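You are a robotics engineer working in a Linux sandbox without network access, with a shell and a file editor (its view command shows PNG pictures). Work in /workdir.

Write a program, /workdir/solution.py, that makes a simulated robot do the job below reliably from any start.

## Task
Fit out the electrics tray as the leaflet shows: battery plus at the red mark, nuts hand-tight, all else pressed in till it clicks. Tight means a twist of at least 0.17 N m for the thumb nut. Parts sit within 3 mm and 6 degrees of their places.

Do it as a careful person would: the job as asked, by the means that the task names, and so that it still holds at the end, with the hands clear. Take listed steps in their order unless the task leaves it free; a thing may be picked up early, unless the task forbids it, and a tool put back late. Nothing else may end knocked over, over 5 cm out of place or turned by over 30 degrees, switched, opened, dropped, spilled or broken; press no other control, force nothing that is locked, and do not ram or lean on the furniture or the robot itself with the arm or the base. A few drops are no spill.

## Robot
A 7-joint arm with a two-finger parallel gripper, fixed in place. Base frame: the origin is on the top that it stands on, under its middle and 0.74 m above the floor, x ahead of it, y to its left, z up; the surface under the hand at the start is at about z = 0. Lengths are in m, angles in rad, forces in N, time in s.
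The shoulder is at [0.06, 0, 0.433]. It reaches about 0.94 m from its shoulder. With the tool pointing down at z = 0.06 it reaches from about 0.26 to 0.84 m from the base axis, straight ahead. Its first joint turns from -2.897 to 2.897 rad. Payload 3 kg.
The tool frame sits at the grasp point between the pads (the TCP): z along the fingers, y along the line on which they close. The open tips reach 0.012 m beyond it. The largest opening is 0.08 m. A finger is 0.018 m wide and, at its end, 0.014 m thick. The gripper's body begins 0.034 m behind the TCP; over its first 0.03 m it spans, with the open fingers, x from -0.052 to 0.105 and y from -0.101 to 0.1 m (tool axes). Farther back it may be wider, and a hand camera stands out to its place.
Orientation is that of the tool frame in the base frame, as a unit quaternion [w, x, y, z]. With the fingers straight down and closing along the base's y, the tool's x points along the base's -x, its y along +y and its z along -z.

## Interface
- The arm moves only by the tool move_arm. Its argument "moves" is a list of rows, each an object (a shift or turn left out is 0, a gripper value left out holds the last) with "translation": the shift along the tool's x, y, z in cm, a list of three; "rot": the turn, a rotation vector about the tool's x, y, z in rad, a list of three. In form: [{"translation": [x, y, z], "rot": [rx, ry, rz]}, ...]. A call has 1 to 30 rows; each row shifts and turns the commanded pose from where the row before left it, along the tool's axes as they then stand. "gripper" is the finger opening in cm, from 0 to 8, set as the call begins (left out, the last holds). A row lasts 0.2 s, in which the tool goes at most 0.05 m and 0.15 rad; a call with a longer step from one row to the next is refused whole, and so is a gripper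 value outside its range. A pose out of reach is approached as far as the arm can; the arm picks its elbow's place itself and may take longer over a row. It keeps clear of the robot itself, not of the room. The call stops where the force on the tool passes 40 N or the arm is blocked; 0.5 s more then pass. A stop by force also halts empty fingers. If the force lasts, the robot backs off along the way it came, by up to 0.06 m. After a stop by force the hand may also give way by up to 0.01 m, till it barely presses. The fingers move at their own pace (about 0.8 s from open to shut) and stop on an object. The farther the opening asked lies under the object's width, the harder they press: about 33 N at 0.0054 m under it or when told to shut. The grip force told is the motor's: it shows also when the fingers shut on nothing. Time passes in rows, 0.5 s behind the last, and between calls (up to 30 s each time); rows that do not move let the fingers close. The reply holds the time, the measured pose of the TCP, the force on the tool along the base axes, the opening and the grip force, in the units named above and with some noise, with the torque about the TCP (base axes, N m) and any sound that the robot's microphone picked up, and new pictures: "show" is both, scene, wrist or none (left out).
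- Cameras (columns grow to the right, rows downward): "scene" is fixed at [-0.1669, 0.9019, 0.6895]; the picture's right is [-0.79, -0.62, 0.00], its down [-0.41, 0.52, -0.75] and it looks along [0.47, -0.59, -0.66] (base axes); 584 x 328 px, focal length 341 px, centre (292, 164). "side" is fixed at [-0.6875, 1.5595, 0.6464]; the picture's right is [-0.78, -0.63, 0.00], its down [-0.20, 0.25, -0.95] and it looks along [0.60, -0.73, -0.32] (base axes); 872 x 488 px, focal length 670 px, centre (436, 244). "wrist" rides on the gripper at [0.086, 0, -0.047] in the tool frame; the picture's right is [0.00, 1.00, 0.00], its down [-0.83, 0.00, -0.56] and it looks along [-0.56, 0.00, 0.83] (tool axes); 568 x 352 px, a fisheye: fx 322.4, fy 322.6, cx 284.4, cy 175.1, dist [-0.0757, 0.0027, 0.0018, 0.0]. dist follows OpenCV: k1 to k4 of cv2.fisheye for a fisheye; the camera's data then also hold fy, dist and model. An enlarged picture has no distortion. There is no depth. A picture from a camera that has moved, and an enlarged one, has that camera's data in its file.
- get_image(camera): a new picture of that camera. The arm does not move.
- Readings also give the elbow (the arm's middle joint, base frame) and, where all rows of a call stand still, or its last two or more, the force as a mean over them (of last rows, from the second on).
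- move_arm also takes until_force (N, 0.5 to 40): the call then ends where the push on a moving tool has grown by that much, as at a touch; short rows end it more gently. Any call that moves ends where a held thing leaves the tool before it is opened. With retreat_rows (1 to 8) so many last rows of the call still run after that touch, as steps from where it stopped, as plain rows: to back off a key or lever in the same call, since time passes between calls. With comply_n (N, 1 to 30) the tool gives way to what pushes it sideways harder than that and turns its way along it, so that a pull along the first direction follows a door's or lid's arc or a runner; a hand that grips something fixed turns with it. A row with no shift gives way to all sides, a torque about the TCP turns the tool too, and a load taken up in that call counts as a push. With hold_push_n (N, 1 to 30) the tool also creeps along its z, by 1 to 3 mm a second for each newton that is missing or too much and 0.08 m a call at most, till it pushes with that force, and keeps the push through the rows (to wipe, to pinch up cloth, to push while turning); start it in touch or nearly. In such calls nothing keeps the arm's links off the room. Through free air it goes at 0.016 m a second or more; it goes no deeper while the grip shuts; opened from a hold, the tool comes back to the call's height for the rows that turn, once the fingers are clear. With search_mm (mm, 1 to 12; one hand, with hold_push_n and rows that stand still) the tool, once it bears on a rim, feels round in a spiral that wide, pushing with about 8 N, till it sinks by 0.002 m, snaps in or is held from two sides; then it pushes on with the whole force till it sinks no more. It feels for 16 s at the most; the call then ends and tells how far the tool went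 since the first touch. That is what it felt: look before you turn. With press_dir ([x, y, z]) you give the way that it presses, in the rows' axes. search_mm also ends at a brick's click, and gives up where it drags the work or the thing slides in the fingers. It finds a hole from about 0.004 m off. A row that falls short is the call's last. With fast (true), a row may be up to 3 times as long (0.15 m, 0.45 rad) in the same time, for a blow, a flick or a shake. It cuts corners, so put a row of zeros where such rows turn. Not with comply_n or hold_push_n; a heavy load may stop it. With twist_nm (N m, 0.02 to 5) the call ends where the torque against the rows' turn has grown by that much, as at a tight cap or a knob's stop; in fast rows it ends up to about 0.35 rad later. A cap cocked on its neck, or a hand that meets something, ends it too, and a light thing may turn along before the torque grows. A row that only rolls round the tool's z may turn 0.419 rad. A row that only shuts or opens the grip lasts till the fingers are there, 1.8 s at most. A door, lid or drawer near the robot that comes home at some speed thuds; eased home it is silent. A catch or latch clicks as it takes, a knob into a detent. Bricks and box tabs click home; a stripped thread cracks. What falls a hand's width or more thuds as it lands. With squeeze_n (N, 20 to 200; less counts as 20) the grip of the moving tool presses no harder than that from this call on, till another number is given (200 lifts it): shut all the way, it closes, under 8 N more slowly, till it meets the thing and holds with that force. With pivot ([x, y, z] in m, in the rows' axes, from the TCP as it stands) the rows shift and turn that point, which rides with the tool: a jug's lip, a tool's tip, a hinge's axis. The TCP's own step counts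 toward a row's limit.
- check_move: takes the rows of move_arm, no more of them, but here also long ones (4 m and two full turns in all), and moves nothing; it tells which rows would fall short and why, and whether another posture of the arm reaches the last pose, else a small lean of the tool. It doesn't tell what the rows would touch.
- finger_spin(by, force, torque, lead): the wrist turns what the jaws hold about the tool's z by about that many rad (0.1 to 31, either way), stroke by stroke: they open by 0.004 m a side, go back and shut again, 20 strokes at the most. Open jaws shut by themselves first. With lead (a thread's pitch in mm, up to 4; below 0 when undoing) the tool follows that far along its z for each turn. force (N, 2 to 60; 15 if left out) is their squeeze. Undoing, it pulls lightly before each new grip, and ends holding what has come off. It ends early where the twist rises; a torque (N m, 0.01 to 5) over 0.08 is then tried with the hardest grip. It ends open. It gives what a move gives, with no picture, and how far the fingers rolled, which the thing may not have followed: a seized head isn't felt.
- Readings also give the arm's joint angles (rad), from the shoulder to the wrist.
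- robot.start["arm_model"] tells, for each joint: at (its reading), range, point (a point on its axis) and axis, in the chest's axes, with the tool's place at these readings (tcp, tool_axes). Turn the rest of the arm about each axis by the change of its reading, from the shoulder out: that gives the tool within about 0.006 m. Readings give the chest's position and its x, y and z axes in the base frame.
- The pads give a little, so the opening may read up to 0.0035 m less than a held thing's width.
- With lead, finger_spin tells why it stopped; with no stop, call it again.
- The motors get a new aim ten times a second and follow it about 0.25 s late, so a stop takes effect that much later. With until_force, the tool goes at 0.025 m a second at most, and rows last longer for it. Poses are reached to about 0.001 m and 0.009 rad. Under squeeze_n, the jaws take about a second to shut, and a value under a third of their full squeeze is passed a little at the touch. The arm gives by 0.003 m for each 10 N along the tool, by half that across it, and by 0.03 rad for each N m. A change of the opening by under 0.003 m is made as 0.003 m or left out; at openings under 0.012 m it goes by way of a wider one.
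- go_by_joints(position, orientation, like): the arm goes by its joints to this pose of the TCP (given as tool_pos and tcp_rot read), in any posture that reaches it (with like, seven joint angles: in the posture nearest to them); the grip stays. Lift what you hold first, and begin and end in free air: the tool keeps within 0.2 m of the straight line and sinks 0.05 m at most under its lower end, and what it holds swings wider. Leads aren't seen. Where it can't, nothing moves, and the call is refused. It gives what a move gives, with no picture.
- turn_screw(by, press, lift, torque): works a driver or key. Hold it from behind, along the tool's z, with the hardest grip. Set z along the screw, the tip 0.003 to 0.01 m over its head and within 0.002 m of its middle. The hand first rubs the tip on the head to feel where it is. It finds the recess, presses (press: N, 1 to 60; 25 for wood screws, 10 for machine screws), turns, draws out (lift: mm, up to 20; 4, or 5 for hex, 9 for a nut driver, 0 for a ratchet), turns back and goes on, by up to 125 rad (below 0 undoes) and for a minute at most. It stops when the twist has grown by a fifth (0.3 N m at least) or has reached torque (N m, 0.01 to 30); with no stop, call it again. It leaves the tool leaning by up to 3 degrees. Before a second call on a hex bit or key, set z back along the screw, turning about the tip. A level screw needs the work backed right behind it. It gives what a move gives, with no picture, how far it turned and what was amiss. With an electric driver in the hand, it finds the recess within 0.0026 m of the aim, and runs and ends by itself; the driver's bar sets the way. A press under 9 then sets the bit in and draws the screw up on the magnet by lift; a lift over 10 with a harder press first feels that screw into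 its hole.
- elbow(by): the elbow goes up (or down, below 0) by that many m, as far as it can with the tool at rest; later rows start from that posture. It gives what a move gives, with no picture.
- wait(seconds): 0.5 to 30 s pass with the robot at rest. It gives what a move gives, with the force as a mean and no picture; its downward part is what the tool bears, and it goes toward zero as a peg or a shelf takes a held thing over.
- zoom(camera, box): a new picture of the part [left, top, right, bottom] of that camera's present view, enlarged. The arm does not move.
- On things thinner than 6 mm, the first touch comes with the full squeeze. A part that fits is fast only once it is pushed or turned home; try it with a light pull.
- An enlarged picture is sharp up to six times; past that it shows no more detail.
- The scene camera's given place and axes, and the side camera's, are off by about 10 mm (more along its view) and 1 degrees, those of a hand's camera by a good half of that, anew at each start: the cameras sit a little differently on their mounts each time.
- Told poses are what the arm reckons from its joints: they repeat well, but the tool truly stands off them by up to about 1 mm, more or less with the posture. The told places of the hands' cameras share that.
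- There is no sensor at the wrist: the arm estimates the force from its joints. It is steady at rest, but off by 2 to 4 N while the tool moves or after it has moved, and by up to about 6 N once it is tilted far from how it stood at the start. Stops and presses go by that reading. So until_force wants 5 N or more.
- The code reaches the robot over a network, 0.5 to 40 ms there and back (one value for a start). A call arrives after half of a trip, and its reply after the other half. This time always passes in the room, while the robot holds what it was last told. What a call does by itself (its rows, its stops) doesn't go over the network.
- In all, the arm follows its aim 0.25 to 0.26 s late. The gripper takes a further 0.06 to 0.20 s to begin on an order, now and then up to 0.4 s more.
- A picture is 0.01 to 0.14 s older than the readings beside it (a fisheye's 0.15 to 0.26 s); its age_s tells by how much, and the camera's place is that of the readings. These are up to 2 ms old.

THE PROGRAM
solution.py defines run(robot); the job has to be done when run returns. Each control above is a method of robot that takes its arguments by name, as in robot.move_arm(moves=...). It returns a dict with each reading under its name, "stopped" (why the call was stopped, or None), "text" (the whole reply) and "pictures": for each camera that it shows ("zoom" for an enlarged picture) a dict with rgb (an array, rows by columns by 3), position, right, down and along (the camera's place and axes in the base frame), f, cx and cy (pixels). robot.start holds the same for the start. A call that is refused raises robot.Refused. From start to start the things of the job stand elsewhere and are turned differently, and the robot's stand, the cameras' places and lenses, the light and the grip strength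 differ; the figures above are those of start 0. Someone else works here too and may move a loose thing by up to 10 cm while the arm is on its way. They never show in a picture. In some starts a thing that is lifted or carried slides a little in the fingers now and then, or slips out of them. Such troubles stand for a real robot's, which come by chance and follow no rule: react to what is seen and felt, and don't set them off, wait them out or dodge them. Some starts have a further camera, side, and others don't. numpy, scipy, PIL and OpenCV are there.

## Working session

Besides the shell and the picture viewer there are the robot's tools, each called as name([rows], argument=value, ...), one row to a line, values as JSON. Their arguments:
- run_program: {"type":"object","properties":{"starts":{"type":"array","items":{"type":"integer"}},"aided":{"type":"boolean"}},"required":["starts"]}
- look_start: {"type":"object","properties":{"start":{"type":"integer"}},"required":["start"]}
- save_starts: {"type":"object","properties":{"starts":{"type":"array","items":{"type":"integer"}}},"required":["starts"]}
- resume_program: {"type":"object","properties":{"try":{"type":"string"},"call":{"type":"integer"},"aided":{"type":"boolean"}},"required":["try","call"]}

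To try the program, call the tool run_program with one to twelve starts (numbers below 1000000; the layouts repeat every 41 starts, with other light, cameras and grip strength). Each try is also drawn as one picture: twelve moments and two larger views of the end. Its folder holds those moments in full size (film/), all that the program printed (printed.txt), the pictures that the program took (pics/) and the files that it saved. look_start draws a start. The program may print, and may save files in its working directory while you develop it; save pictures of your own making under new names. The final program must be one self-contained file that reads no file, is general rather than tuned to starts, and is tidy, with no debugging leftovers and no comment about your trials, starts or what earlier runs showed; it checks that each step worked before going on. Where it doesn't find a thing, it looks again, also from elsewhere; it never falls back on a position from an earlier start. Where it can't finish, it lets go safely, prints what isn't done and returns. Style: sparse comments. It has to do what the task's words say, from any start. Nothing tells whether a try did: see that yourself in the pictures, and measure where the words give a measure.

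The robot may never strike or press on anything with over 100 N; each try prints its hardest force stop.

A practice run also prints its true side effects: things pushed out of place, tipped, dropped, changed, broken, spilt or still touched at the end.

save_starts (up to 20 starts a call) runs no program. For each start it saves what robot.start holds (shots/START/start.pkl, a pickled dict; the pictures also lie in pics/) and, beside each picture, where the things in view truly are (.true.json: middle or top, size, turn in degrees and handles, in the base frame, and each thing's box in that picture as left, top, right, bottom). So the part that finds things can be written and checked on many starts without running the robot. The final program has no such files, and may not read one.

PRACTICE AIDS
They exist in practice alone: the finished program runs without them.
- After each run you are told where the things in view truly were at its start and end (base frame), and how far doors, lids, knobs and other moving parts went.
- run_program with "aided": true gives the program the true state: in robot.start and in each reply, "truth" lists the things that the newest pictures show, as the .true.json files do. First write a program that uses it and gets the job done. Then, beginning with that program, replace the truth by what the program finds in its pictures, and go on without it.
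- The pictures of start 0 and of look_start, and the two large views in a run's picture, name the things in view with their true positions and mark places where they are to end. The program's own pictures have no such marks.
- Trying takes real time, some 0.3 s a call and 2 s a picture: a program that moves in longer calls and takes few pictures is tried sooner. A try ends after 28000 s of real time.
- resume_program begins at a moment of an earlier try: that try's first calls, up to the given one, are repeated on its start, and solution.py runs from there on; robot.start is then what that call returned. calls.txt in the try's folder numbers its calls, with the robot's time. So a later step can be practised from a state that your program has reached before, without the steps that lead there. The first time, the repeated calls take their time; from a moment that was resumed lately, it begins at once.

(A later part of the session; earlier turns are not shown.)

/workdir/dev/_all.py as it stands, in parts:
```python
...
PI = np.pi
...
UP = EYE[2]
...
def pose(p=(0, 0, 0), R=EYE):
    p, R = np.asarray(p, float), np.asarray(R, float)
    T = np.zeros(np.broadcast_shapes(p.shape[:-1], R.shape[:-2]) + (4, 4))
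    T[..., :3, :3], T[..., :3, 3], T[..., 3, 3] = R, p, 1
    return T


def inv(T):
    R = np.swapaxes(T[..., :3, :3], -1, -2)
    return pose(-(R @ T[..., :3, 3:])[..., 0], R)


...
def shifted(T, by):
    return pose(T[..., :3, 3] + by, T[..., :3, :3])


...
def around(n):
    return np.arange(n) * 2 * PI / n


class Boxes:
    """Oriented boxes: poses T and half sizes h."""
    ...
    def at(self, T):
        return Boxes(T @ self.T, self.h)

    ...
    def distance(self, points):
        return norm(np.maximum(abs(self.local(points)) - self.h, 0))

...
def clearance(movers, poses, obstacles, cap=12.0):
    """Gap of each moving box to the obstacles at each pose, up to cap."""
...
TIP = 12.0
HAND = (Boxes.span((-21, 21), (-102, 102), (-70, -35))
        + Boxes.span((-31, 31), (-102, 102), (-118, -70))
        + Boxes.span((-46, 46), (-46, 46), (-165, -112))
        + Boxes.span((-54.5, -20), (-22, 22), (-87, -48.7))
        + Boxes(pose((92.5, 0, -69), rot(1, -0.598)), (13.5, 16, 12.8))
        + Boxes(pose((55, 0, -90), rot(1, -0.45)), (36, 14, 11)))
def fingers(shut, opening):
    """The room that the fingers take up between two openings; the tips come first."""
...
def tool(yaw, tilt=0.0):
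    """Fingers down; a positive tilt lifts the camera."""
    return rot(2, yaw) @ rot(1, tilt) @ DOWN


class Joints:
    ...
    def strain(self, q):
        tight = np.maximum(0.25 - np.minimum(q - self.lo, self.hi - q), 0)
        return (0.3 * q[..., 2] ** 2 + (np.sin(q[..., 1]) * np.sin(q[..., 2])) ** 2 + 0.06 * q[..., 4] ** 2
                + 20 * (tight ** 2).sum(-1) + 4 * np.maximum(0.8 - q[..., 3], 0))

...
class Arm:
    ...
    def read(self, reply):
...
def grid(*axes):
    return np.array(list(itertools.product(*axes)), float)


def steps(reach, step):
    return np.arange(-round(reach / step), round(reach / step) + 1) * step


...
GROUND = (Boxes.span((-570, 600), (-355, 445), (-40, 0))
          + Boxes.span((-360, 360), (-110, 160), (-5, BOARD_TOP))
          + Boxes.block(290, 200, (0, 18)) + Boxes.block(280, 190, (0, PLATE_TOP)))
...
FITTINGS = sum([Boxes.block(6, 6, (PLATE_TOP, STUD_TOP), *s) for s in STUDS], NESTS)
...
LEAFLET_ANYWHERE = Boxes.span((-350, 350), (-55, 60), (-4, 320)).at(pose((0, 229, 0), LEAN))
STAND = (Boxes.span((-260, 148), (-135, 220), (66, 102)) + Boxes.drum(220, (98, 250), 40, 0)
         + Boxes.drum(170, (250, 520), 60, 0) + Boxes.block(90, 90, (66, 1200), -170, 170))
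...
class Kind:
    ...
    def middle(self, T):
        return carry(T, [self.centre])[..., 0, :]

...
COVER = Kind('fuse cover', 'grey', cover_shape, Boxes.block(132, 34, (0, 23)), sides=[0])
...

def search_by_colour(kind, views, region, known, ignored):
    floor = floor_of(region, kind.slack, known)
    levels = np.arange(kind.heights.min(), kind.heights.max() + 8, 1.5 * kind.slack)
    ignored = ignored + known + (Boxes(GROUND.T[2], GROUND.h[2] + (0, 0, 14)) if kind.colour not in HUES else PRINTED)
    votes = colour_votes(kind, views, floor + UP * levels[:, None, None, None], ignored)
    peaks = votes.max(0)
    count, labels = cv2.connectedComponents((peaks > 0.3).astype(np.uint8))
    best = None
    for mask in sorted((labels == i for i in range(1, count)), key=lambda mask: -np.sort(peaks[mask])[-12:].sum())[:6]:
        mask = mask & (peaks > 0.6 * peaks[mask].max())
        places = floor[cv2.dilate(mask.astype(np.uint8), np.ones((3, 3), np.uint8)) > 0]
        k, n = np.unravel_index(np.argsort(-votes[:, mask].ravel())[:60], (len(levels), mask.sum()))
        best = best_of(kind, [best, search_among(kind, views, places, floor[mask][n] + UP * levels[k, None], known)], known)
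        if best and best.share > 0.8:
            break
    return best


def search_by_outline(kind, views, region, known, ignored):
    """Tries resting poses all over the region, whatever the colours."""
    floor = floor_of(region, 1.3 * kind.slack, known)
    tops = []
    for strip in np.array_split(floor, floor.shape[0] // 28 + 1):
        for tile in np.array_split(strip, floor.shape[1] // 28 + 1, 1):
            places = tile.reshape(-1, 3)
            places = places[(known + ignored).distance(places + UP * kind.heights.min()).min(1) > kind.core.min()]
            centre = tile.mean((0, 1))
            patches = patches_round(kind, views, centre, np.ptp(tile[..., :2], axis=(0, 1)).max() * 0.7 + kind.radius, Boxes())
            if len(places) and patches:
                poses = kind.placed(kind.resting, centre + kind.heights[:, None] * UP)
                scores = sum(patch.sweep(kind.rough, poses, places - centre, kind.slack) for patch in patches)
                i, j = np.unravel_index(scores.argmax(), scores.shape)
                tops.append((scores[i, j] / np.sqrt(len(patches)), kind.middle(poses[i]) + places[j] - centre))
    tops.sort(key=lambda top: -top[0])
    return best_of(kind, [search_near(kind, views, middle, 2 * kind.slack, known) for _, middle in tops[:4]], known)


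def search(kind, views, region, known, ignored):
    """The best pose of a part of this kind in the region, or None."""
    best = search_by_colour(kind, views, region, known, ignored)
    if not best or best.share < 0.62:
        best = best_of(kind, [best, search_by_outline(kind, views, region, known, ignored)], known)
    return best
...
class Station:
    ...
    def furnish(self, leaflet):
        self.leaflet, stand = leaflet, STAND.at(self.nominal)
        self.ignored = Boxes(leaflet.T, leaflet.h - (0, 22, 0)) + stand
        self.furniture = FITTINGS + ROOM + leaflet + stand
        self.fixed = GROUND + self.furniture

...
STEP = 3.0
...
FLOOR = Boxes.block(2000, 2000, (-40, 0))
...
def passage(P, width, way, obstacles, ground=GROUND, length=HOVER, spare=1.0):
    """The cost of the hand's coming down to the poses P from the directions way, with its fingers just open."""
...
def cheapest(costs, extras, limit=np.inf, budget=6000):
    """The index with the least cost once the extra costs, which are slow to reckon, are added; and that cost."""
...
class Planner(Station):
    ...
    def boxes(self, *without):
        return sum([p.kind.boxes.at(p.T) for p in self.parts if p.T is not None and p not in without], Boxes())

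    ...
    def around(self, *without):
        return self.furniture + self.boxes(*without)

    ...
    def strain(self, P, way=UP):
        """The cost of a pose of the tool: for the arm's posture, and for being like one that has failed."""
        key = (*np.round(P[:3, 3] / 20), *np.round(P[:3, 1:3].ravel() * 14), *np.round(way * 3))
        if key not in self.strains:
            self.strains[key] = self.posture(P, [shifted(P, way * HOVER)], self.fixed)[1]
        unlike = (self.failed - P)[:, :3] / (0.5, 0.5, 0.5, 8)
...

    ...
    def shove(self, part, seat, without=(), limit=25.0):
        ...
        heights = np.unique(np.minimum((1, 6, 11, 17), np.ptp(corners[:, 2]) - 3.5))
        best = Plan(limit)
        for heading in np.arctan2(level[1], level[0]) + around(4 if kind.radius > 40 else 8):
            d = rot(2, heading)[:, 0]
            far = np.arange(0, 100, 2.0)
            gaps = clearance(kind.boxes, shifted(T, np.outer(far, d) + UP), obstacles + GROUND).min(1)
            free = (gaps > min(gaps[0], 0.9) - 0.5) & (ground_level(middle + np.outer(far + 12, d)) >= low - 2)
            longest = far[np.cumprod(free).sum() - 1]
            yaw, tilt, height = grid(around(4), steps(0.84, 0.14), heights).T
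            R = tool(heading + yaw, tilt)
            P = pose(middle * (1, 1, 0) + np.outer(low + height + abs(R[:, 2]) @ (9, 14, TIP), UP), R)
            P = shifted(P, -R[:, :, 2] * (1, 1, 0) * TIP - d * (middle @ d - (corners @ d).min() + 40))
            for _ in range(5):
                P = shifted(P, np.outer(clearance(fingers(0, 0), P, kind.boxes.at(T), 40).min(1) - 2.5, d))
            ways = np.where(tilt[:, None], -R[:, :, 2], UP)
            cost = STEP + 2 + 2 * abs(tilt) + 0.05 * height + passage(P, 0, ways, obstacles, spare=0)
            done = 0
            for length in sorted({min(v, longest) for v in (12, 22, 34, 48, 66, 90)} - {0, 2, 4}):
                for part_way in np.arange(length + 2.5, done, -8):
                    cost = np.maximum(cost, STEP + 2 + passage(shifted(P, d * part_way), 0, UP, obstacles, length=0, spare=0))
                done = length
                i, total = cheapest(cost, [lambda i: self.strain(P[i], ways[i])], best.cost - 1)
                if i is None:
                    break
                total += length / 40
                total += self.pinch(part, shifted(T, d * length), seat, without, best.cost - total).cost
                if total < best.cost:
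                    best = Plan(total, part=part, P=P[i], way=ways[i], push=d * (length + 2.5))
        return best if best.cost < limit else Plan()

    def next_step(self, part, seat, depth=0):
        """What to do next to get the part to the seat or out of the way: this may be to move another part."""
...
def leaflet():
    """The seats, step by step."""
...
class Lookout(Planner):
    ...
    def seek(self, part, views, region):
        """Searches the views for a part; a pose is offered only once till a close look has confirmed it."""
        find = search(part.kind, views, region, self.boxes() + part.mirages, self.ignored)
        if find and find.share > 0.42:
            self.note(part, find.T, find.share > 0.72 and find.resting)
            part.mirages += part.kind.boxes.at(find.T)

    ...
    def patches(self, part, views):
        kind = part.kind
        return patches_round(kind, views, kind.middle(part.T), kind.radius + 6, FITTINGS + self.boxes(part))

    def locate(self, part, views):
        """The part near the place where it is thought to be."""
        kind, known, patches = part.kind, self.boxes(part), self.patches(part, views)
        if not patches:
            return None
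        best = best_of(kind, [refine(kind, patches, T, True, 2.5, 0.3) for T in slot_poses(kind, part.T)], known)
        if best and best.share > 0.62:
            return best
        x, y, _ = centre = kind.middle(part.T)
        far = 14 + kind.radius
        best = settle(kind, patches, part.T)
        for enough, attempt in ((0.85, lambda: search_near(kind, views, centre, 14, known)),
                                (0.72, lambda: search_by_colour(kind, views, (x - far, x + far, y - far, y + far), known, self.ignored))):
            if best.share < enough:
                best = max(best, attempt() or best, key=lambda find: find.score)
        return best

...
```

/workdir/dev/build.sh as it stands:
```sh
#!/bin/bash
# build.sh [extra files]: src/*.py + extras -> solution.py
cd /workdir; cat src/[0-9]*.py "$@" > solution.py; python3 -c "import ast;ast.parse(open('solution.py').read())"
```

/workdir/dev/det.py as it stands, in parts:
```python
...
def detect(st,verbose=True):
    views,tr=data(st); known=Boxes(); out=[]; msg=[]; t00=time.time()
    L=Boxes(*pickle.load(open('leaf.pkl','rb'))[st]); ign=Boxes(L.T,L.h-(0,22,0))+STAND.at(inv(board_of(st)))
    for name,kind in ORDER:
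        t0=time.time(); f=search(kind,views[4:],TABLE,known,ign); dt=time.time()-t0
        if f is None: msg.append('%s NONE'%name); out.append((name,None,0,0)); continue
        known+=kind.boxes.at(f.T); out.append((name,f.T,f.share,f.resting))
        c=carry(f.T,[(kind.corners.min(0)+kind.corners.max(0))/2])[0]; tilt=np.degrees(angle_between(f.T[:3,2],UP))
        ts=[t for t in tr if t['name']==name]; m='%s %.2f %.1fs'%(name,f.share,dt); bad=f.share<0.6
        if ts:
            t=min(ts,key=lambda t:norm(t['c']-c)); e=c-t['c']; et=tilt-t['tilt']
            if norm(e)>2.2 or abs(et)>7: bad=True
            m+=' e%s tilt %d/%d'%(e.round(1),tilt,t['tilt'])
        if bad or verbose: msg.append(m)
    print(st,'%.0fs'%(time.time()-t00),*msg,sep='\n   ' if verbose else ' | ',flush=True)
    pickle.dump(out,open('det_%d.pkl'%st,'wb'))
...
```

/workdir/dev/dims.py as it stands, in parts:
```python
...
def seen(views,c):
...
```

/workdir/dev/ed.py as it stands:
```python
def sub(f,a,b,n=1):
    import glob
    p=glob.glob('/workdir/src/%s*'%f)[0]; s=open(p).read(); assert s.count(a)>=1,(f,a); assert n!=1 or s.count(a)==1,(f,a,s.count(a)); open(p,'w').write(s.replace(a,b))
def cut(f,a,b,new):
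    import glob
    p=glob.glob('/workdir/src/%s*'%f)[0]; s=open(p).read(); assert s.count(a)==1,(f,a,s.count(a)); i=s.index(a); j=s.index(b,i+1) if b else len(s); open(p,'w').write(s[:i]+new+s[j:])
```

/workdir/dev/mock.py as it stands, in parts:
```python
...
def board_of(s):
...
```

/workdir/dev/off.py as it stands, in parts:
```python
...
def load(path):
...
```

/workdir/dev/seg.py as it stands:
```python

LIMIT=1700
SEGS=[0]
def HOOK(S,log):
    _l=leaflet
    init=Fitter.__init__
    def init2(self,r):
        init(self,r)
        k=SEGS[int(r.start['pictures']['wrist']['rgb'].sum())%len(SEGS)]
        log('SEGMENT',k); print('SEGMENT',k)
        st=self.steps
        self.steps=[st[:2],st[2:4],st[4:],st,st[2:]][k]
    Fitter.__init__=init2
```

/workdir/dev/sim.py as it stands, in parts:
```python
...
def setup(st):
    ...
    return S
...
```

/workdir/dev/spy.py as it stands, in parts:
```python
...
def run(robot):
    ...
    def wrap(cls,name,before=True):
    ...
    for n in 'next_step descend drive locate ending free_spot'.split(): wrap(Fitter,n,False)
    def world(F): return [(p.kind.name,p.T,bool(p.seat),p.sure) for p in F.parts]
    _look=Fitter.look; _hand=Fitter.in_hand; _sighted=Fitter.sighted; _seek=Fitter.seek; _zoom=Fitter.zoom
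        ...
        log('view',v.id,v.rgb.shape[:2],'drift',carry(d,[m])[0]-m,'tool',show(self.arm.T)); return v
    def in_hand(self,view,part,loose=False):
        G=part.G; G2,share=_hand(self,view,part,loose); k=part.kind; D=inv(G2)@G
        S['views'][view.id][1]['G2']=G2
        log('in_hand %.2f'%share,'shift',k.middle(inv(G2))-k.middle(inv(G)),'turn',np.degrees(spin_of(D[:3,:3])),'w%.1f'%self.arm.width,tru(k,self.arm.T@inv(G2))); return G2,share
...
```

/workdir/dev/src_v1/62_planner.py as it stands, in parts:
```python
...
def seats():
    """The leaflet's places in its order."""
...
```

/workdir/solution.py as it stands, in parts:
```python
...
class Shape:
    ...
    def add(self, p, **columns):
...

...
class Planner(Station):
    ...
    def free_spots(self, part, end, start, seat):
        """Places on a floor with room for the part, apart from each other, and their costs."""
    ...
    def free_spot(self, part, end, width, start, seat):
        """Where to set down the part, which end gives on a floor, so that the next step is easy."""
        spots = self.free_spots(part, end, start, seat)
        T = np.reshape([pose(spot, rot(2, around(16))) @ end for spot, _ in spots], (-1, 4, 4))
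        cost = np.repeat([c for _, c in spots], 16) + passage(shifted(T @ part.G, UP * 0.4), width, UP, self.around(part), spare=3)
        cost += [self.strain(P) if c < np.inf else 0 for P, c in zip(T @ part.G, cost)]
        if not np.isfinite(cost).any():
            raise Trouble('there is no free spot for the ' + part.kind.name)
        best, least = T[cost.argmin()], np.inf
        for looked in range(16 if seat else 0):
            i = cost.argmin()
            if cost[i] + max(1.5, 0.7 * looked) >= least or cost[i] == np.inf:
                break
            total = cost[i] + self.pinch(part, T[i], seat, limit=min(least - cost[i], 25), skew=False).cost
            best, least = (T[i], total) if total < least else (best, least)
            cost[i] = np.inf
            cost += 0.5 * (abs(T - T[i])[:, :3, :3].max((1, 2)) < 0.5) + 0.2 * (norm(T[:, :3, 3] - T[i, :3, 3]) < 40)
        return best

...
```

```bash
cd /workdir/dev; export OMP_NUM_THREADS=1 OPENBLAS_NUM_THREADS=1; cat > t57.py <<'E'
from sim import *
print(COVER.middle(pickle.load(open('det_1.pkl','rb'))[1][1]),pickle.load(open('det_1.pkl','rb'))[1][2:])
S=setup(9); seats=sum(leaflet(),[]); 
for s in seats[:6]:
    p=[p for p in S.parts if p.kind is s.kind and not p.seat][0]; p.T=s.T; p.seat=s
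cov=S.parts[1]; seat=seats[6]
others=[p for p in S.parts if p is not cov and not p.seat]
for tilt in (-0.56,-0.63,-0.7,-0.77,-0.84,0.84,0.91,0.98):
  for yaw in (-PI/2,PI/2):
    R=tool(yaw,tilt)
    if R[1,2]>0: continue
    for x in (337,295):
        P=pose(np.array([x,-72,9+17+abs(R[2])@(9,14,TIP)])-R[:,2]*(1,1,0)*TIP,R)
        print(tilt,round(yaw,1),P[:3,3].round(),'stand',clearance(fingers(0,0)+HAND,P,STAND.at(S.nominal),30).min().round(),'fit',clearance(fingers(0,0)+HAND,P,FITTINGS+GROUND,30).min().round(),'others',clearance(fingers(0,0)+HAND,P,S.boxes(cov),30).min().round(),'strain %.1f'%S.strain(P,-R[:,2]),passage(P[None],0,-R[:,2],S.around(cov,*others),spare=0),passage(P[None],0,UP,S.around(cov,*others),spare=0))
E
python3 t57.py
```

```text
[104.21 200.64  11.93] (np.float64(0.6687795186882435), True)
-0.56 -1.6 [337. -66.  41.] stand -1.0 fit 10.0 others -14.0 strain 0.7 [inf] [inf]
-0.56 -1.6 [295. -66.  41.] stand 8.0 fit 10.0 others -6.0 strain 0.8 [0.] [0.]
-0.63 -1.6 [337. -65.  41.] stand 5.0 fit 3.0 others -14.0 strain 0.5 [1.45] [1.45]
-0.63 -1.6 [295. -65.  41.] stand 12.0 fit 3.0 others -6.0 strain 0.5 [1.45] [1.45]
-0.7 -1.6 [337. -64.  41.] stand 10.0 fit -5.0 others -14.0 strain 0.3 [inf] [inf]
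-0.7 -1.6 [295. -64.  41.] stand 17.0 fit -5.0 others -6.0 strain 0.1 [inf] [inf]
-0.77 -1.6 [337. -64.  41.] stand 16.0 fit -11.0 others -14.0 strain 0.1 [inf] [inf]
-0.77 -1.6 [295. -64.  41.] stand 17.0 fit -10.0 others -6.0 strain 0.0 [inf] [inf]
-0.84 -1.6 [337. -63.  41.] stand 22.0 fit -17.0 others -12.0 strain 0.0 [inf] [inf]
-0.84 -1.6 [295. -63.  41.] stand 22.0 fit -10.0 others -6.0 strain 0.0 [inf] [inf]
0.84 1.6 [337. -63.  41.] stand -5.0 fit 14.0 others 4.0 strain 0.0 [inf] [inf]
0.84 1.6 [295. -63.  41.] stand 13.0 fit 14.0 others 4.0 strain 0.0 [0.] [0.]
0.91 1.6 [337. -63.  40.] stand 3.0 fit 10.0 others -3.0 strain 0.0 [0.75] [0.75]
0.91 1.6 [295. -63.  40.] stand 19.0 fit 10.0 others -3.0 strain 0.0 [0.] [0.]
0.98 1.6 [337. -62.  40.] stand 11.0 fit 6.0 others -5.0 strain 0.0 [0.09] [0.09]
0.98 1.6 [295. -62.  40.] stand 23.0 fit 6.0 others -5.0 strain 0.0 [0.09] [0.09]
```

```bash
cd /workdir/dev; export OMP_NUM_THREADS=1 OPENBLAS_NUM_THREADS=1; python3 - <<'E'
from ed import *
sub('50','''        self.ignored = Boxes(leaflet.T, leaflet.h - (0, 22, 0)) + stand
''','''        self.scenery = stand if leaflet is LEAFLET_ANYWHERE else stand + leaflet
''')
sub('47','def search_by_colour(kind, views, region, known, ignored):','def search_by_colour(kind, views, region, known):')
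sub('47','ignored = ignored + known + (','ignored = known + (')
sub('47','def search_by_outline(kind, views, region, known, ignored):','def search_by_outline(kind, views, region, known):')
sub('47','places[(known + ignored).distance(places + UP * kind.heights.min()).min(1) >','places[known.distance(places + UP * kind.heights.min()).min(1) >')
sub('47','def search(kind, views, region, known, ignored):','def search(kind, views, region, known):')
sub('47','region, known, ignored)','region, known)',0)
sub('70','self.boxes() + part.mirages, self.ignored)','self.scenery + self.boxes() + part.mirages)')
sub('70','known, self.ignored))','known))')
sub('70','kind, known, patches = part.kind, self.boxes(part),','kind, known, patches = part.kind, self.scenery + self.boxes(part),')
sub('70','FITTINGS + self.boxes(part))','self.scenery + FITTINGS + self.boxes(part))')
cut('62','            yaw, tilt, height = grid(','                total += length / 40','''            yaw, tilt, height = grid(around(4), steps(0.98, 0.07), heights).T
            R = tool(heading + yaw, tilt)
            P = pose(middle * (1, 1, 0) + np.outer(low + height + abs(R[:, 2]) @ (9, 14, TIP), UP), R)
            P = shifted(P, -R[:, :, 2] * (1, 1, 0) * TIP - d * (middle @ d - (corners @ d).min() + 40))
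            for _ in range(5):
                P = shifted(P, np.outer(clearance(fingers(0, 0), P, kind.boxes.at(T), 40).min(1) - 2.5, d))
            ways = np.where(abs(tilt[:, None]) > 0.1, -R[:, :, 2], UP)
            ease, tight = STEP + 2 + 2 * abs(tilt) + 0.05 * height, passage(P, 0, ways, obstacles, spare=0)
            done = 0
            for length in sorted({min(v, longest) for v in (12, 22, 34, 48, 66, 90)} - {0, 2, 4}):
                for part_way in np.arange(length + 2.5, done, -8):
                    k = ease + tight < best.cost
                    tight[k] = np.maximum(tight[k], passage(shifted(P[k], d * part_way), 0, UP, obstacles, length=0, spare=0))
                done = length
                i, total = cheapest(ease + tight, [lambda i: self.strain(P[i], ways[i])], best.cost - 1)
                if i is None:
                    break
''')
s=open('det.py').read()
s=s.replace("ign=Boxes(L.T,L.h-(0,22,0))+STAND.at(inv(board_of(st)))","known=L+STAND.at(inv(board_of(st)))").replace("known,ign)","known)")
open('det.py','w').write(s)
E
(timeout 500 python3 det.py v 1 12 > d1.txt 2>&1 &) ; timeout 500 python3 sim.py 6 34 9 4 14 > s2.txt 2>&1; sleep 10; cat d1.txt s2.txt
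```

```text
1
   32s
   battery 0.83 2.8s e[ 0.1 -0.1  0.1] tilt 0/0
   cover 0.83 1.7s
   ignition 0.82 0.5s e[ 0.3 -0.1 -0.3] tilt 0/0
   flasher 0.80 1.7s
   regulator 0.78 7.5s e[ 1.3 -0.2  0. ] tilt 85/90
   relay 0.78 3.3s e[-0.   0.3 -0.2] tilt 90/90
   relay 0.74 3.0s e[-0.5 -0.   0.4] tilt 0/0
   bar 0.93 1.4s e[-0.2  0.   0. ] tilt 0/0
   nut 0.83 0.8s e[-0.3  0.2 -0.3] tilt 0/0
   nut 0.86 0.6s e[ 0.2  0.2 -0.3] tilt 0/0
   cap 0.76 1.2s e[-0.2  0.1 -0.1] tilt 0/0
   cap 0.77 1.2s e[ 0.3  0.4 -0.5] tilt 0/0
   fuse30 0.82 0.9s e[ 0.6 -0.4 -0.6] tilt 90/90
   fuse15 0.93 0.8s e[-0.4 -0.4 -0.5] tilt 90/90
   fuse10 0.85 0.8s e[-0.5 -0.1 -0.7] tilt 90/90
   fuse10 0.76 0.8s e[ 0.6 -0.3 -0.8] tilt 90/90
   fuse20 0.71 1.7s e[-0.3  0.3  1.2] tilt 0/0
   fuse5 0.93 0.8s e[-0.6 -0.3 -0.1] tilt 90/90
12
   107s
   battery 0.74 29.1s e[0.3 0.2 0.7] tilt 0/0
   cover 0.73 6.5s
   ignition 0.81 0.5s e[ 0.6  1.4 -0.6] tilt 92/90
   flasher 0.63 27.8s
   regulator 0.71 12.6s e[0.3 0.2 0.1] tilt 0/0
   relay 0.65 5.1s e[ 0.2  0.6 -0.3] tilt 0/0
   relay 0.64 5.2s e[ 0.1  0.6 -0.6] tilt 0/0
   bar 0.90 1.5s e[0.  1.1 0. ] tilt 0/0
   nut 0.78 1.6s e[-0.4  1.   0.1] tilt 0/0
   nut 0.83 0.8s e[0.8 1.1 0. ] tilt 0/0
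   cap 0.76 1.4s e[-0.4  0.8  0.5] tilt 0/0
   cap 0.67 2.3s e[ 0.2  0.3 -1.5] tilt 174/180
   fuse30 0.75 1.6s e[ 0.5  0.5 -0.8] tilt 90/90
   fuse15 0.80 1.0s e[-0.3  0.7 -0.3] tilt 94/90
   fuse10 0.79 1.9s e[0.  0.2 0. ] tilt 90/90
   fuse10 0.68 1.7s e[ 0.1  1.2 -1. ] tilt 90/90
   fuse20 0.64 2.4s e[0.3 0.8 0.2] tilt 90/90
   fuse5 0.66 4.5s e[-0.3  1.  -0.1] tilt 89/90
34 57s 4 fuse c [flasher]+23>+23@440,180U:18.3 push[-44.   0.]:16.3 +30>+30@-100,-200U:7.3 +0>+0:0.6 (57s)
9 54s 4 fuse c [flasher]+23>+23@440,180U:18.2 push[-44.   0.]:16.2 +30>+30@-100,-200U:7.2 +0>+0:0.6 (54s)
4 17s 3 fuse c push[-86.  -4.]:18.6 +38>+38@-100,-200U:7.9 +0>+0:0.6 (17s)
14 21s 2 fuse c push[ 0. 32.]:14.7 +13>-11:6.4 (21s)
```

```bash
cd /workdir/dev; export OMP_NUM_THREADS=1 OPENBLAS_NUM_THREADS=1; cat > t58.py <<'E'
from sim import *
S=setup(12); seats=sum(leaflet(),[]); 
for s in seats[:3]:
    p=[p for p in S.parts if p.kind is s.kind and not p.seat][0]; p.T=s.T; p.seat=s
seat=seats[3]; part=[p for p in S.parts if p.kind is seat.kind][0]
pl=S.next_step(part,seat); print(pl.cost,pl.goal,pl.flush,pl.width,pl.P.round(2),(pl.end@pl.G).round(2))
part.G=pl.G; P=pl.end@pl.G
print(clearance(fingers(pl.width,pl.width+2)+HAND,shifted(P,UP*0.4),FLOOR).round(2),clearance(fingers(pl.width,pl.width+6)+HAND,shifted(P,UP*0.4),FLOOR).round(2))
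E
python3 t58.py
```

```text
11.012740148368167 None False 24.9 [[ -0.99   0.14  -0.   293.73]
 [  0.14   0.99   0.    52.91]
 [ -0.    -0.    -1.    22.61]
 [  0.     0.     0.     1.  ]] [[ 0.82 -0.56 -0.08 -1.8 ]
 [-0.56 -0.83 -0.01  3.3 ]
 [-0.06  0.06 -1.   13.84]
 [ 0.    0.    0.    1.  ]]
[[ 0.23  2.42 12.   12.   12.   12.   12.   12.   12.   12.   12.   12.  ]] [[ 0.12  2.42 12.   12.   12.   12.   12.   12.   12.   12.   12.   12.  ]]
```

```bash
cd /workdir/dev; export OMP_NUM_THREADS=1 OPENBLAS_NUM_THREADS=1; python3 - <<'E'
from ed import *
sub('62','''        spots = self.free_spots(part, end, start, seat)
''','''        end = shifted(end, -UP * clearance(fingers(width, width + 6) + HAND, end @ part.G, FLOOR, 0).min())
        spots = self.free_spots(part, end, start, seat)
''')
s=open('spy.py').read()
s=s.replace("    def world(F)","    wrap(Fitter,'play',False)\n    def world(F)")
s=s.replace("    def in_hand(self,view","""    _print=print; seen=set()
    def print2(*a):
        if a not in seen and (len(seen)<8 or 'Setback' not in a[0]): _print(*a)
        seen.add(tuple(map(str,a)))
    def print2(*a):
        t=' '.join(map(str,a))
        if t not in seen and (len(seen)<6 or 'Setback' not in t): _print(t)
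        seen.add(t)
    globals()['print']=print2
    def in_hand(self,view""")
a=s.index("    def print2(*a):\n        if a not in"); b=s.index("    def print2(*a):\n        t=")
s=s[:a]+s[b:]
open('spy.py','w').write(s)
E
timeout 200 python3 sim.py 3 12; cd ..; sed -i 's/^LIMIT=.*/LIMIT=4200/; s/^SEGS=.*/SEGS=[3]/' dev/seg.py; dev/build.sh dev/seg.py dev/spy.py; python3 -m pyflakes solution.py 2>&1 | head
```

```text
12 12s 3 15 A f ~+0>-5@-220,-220L:11.0 +45>-39^3@S335:3.1 +0>+0:1.2 (12s)
python3.13: No module named pyflakes
```

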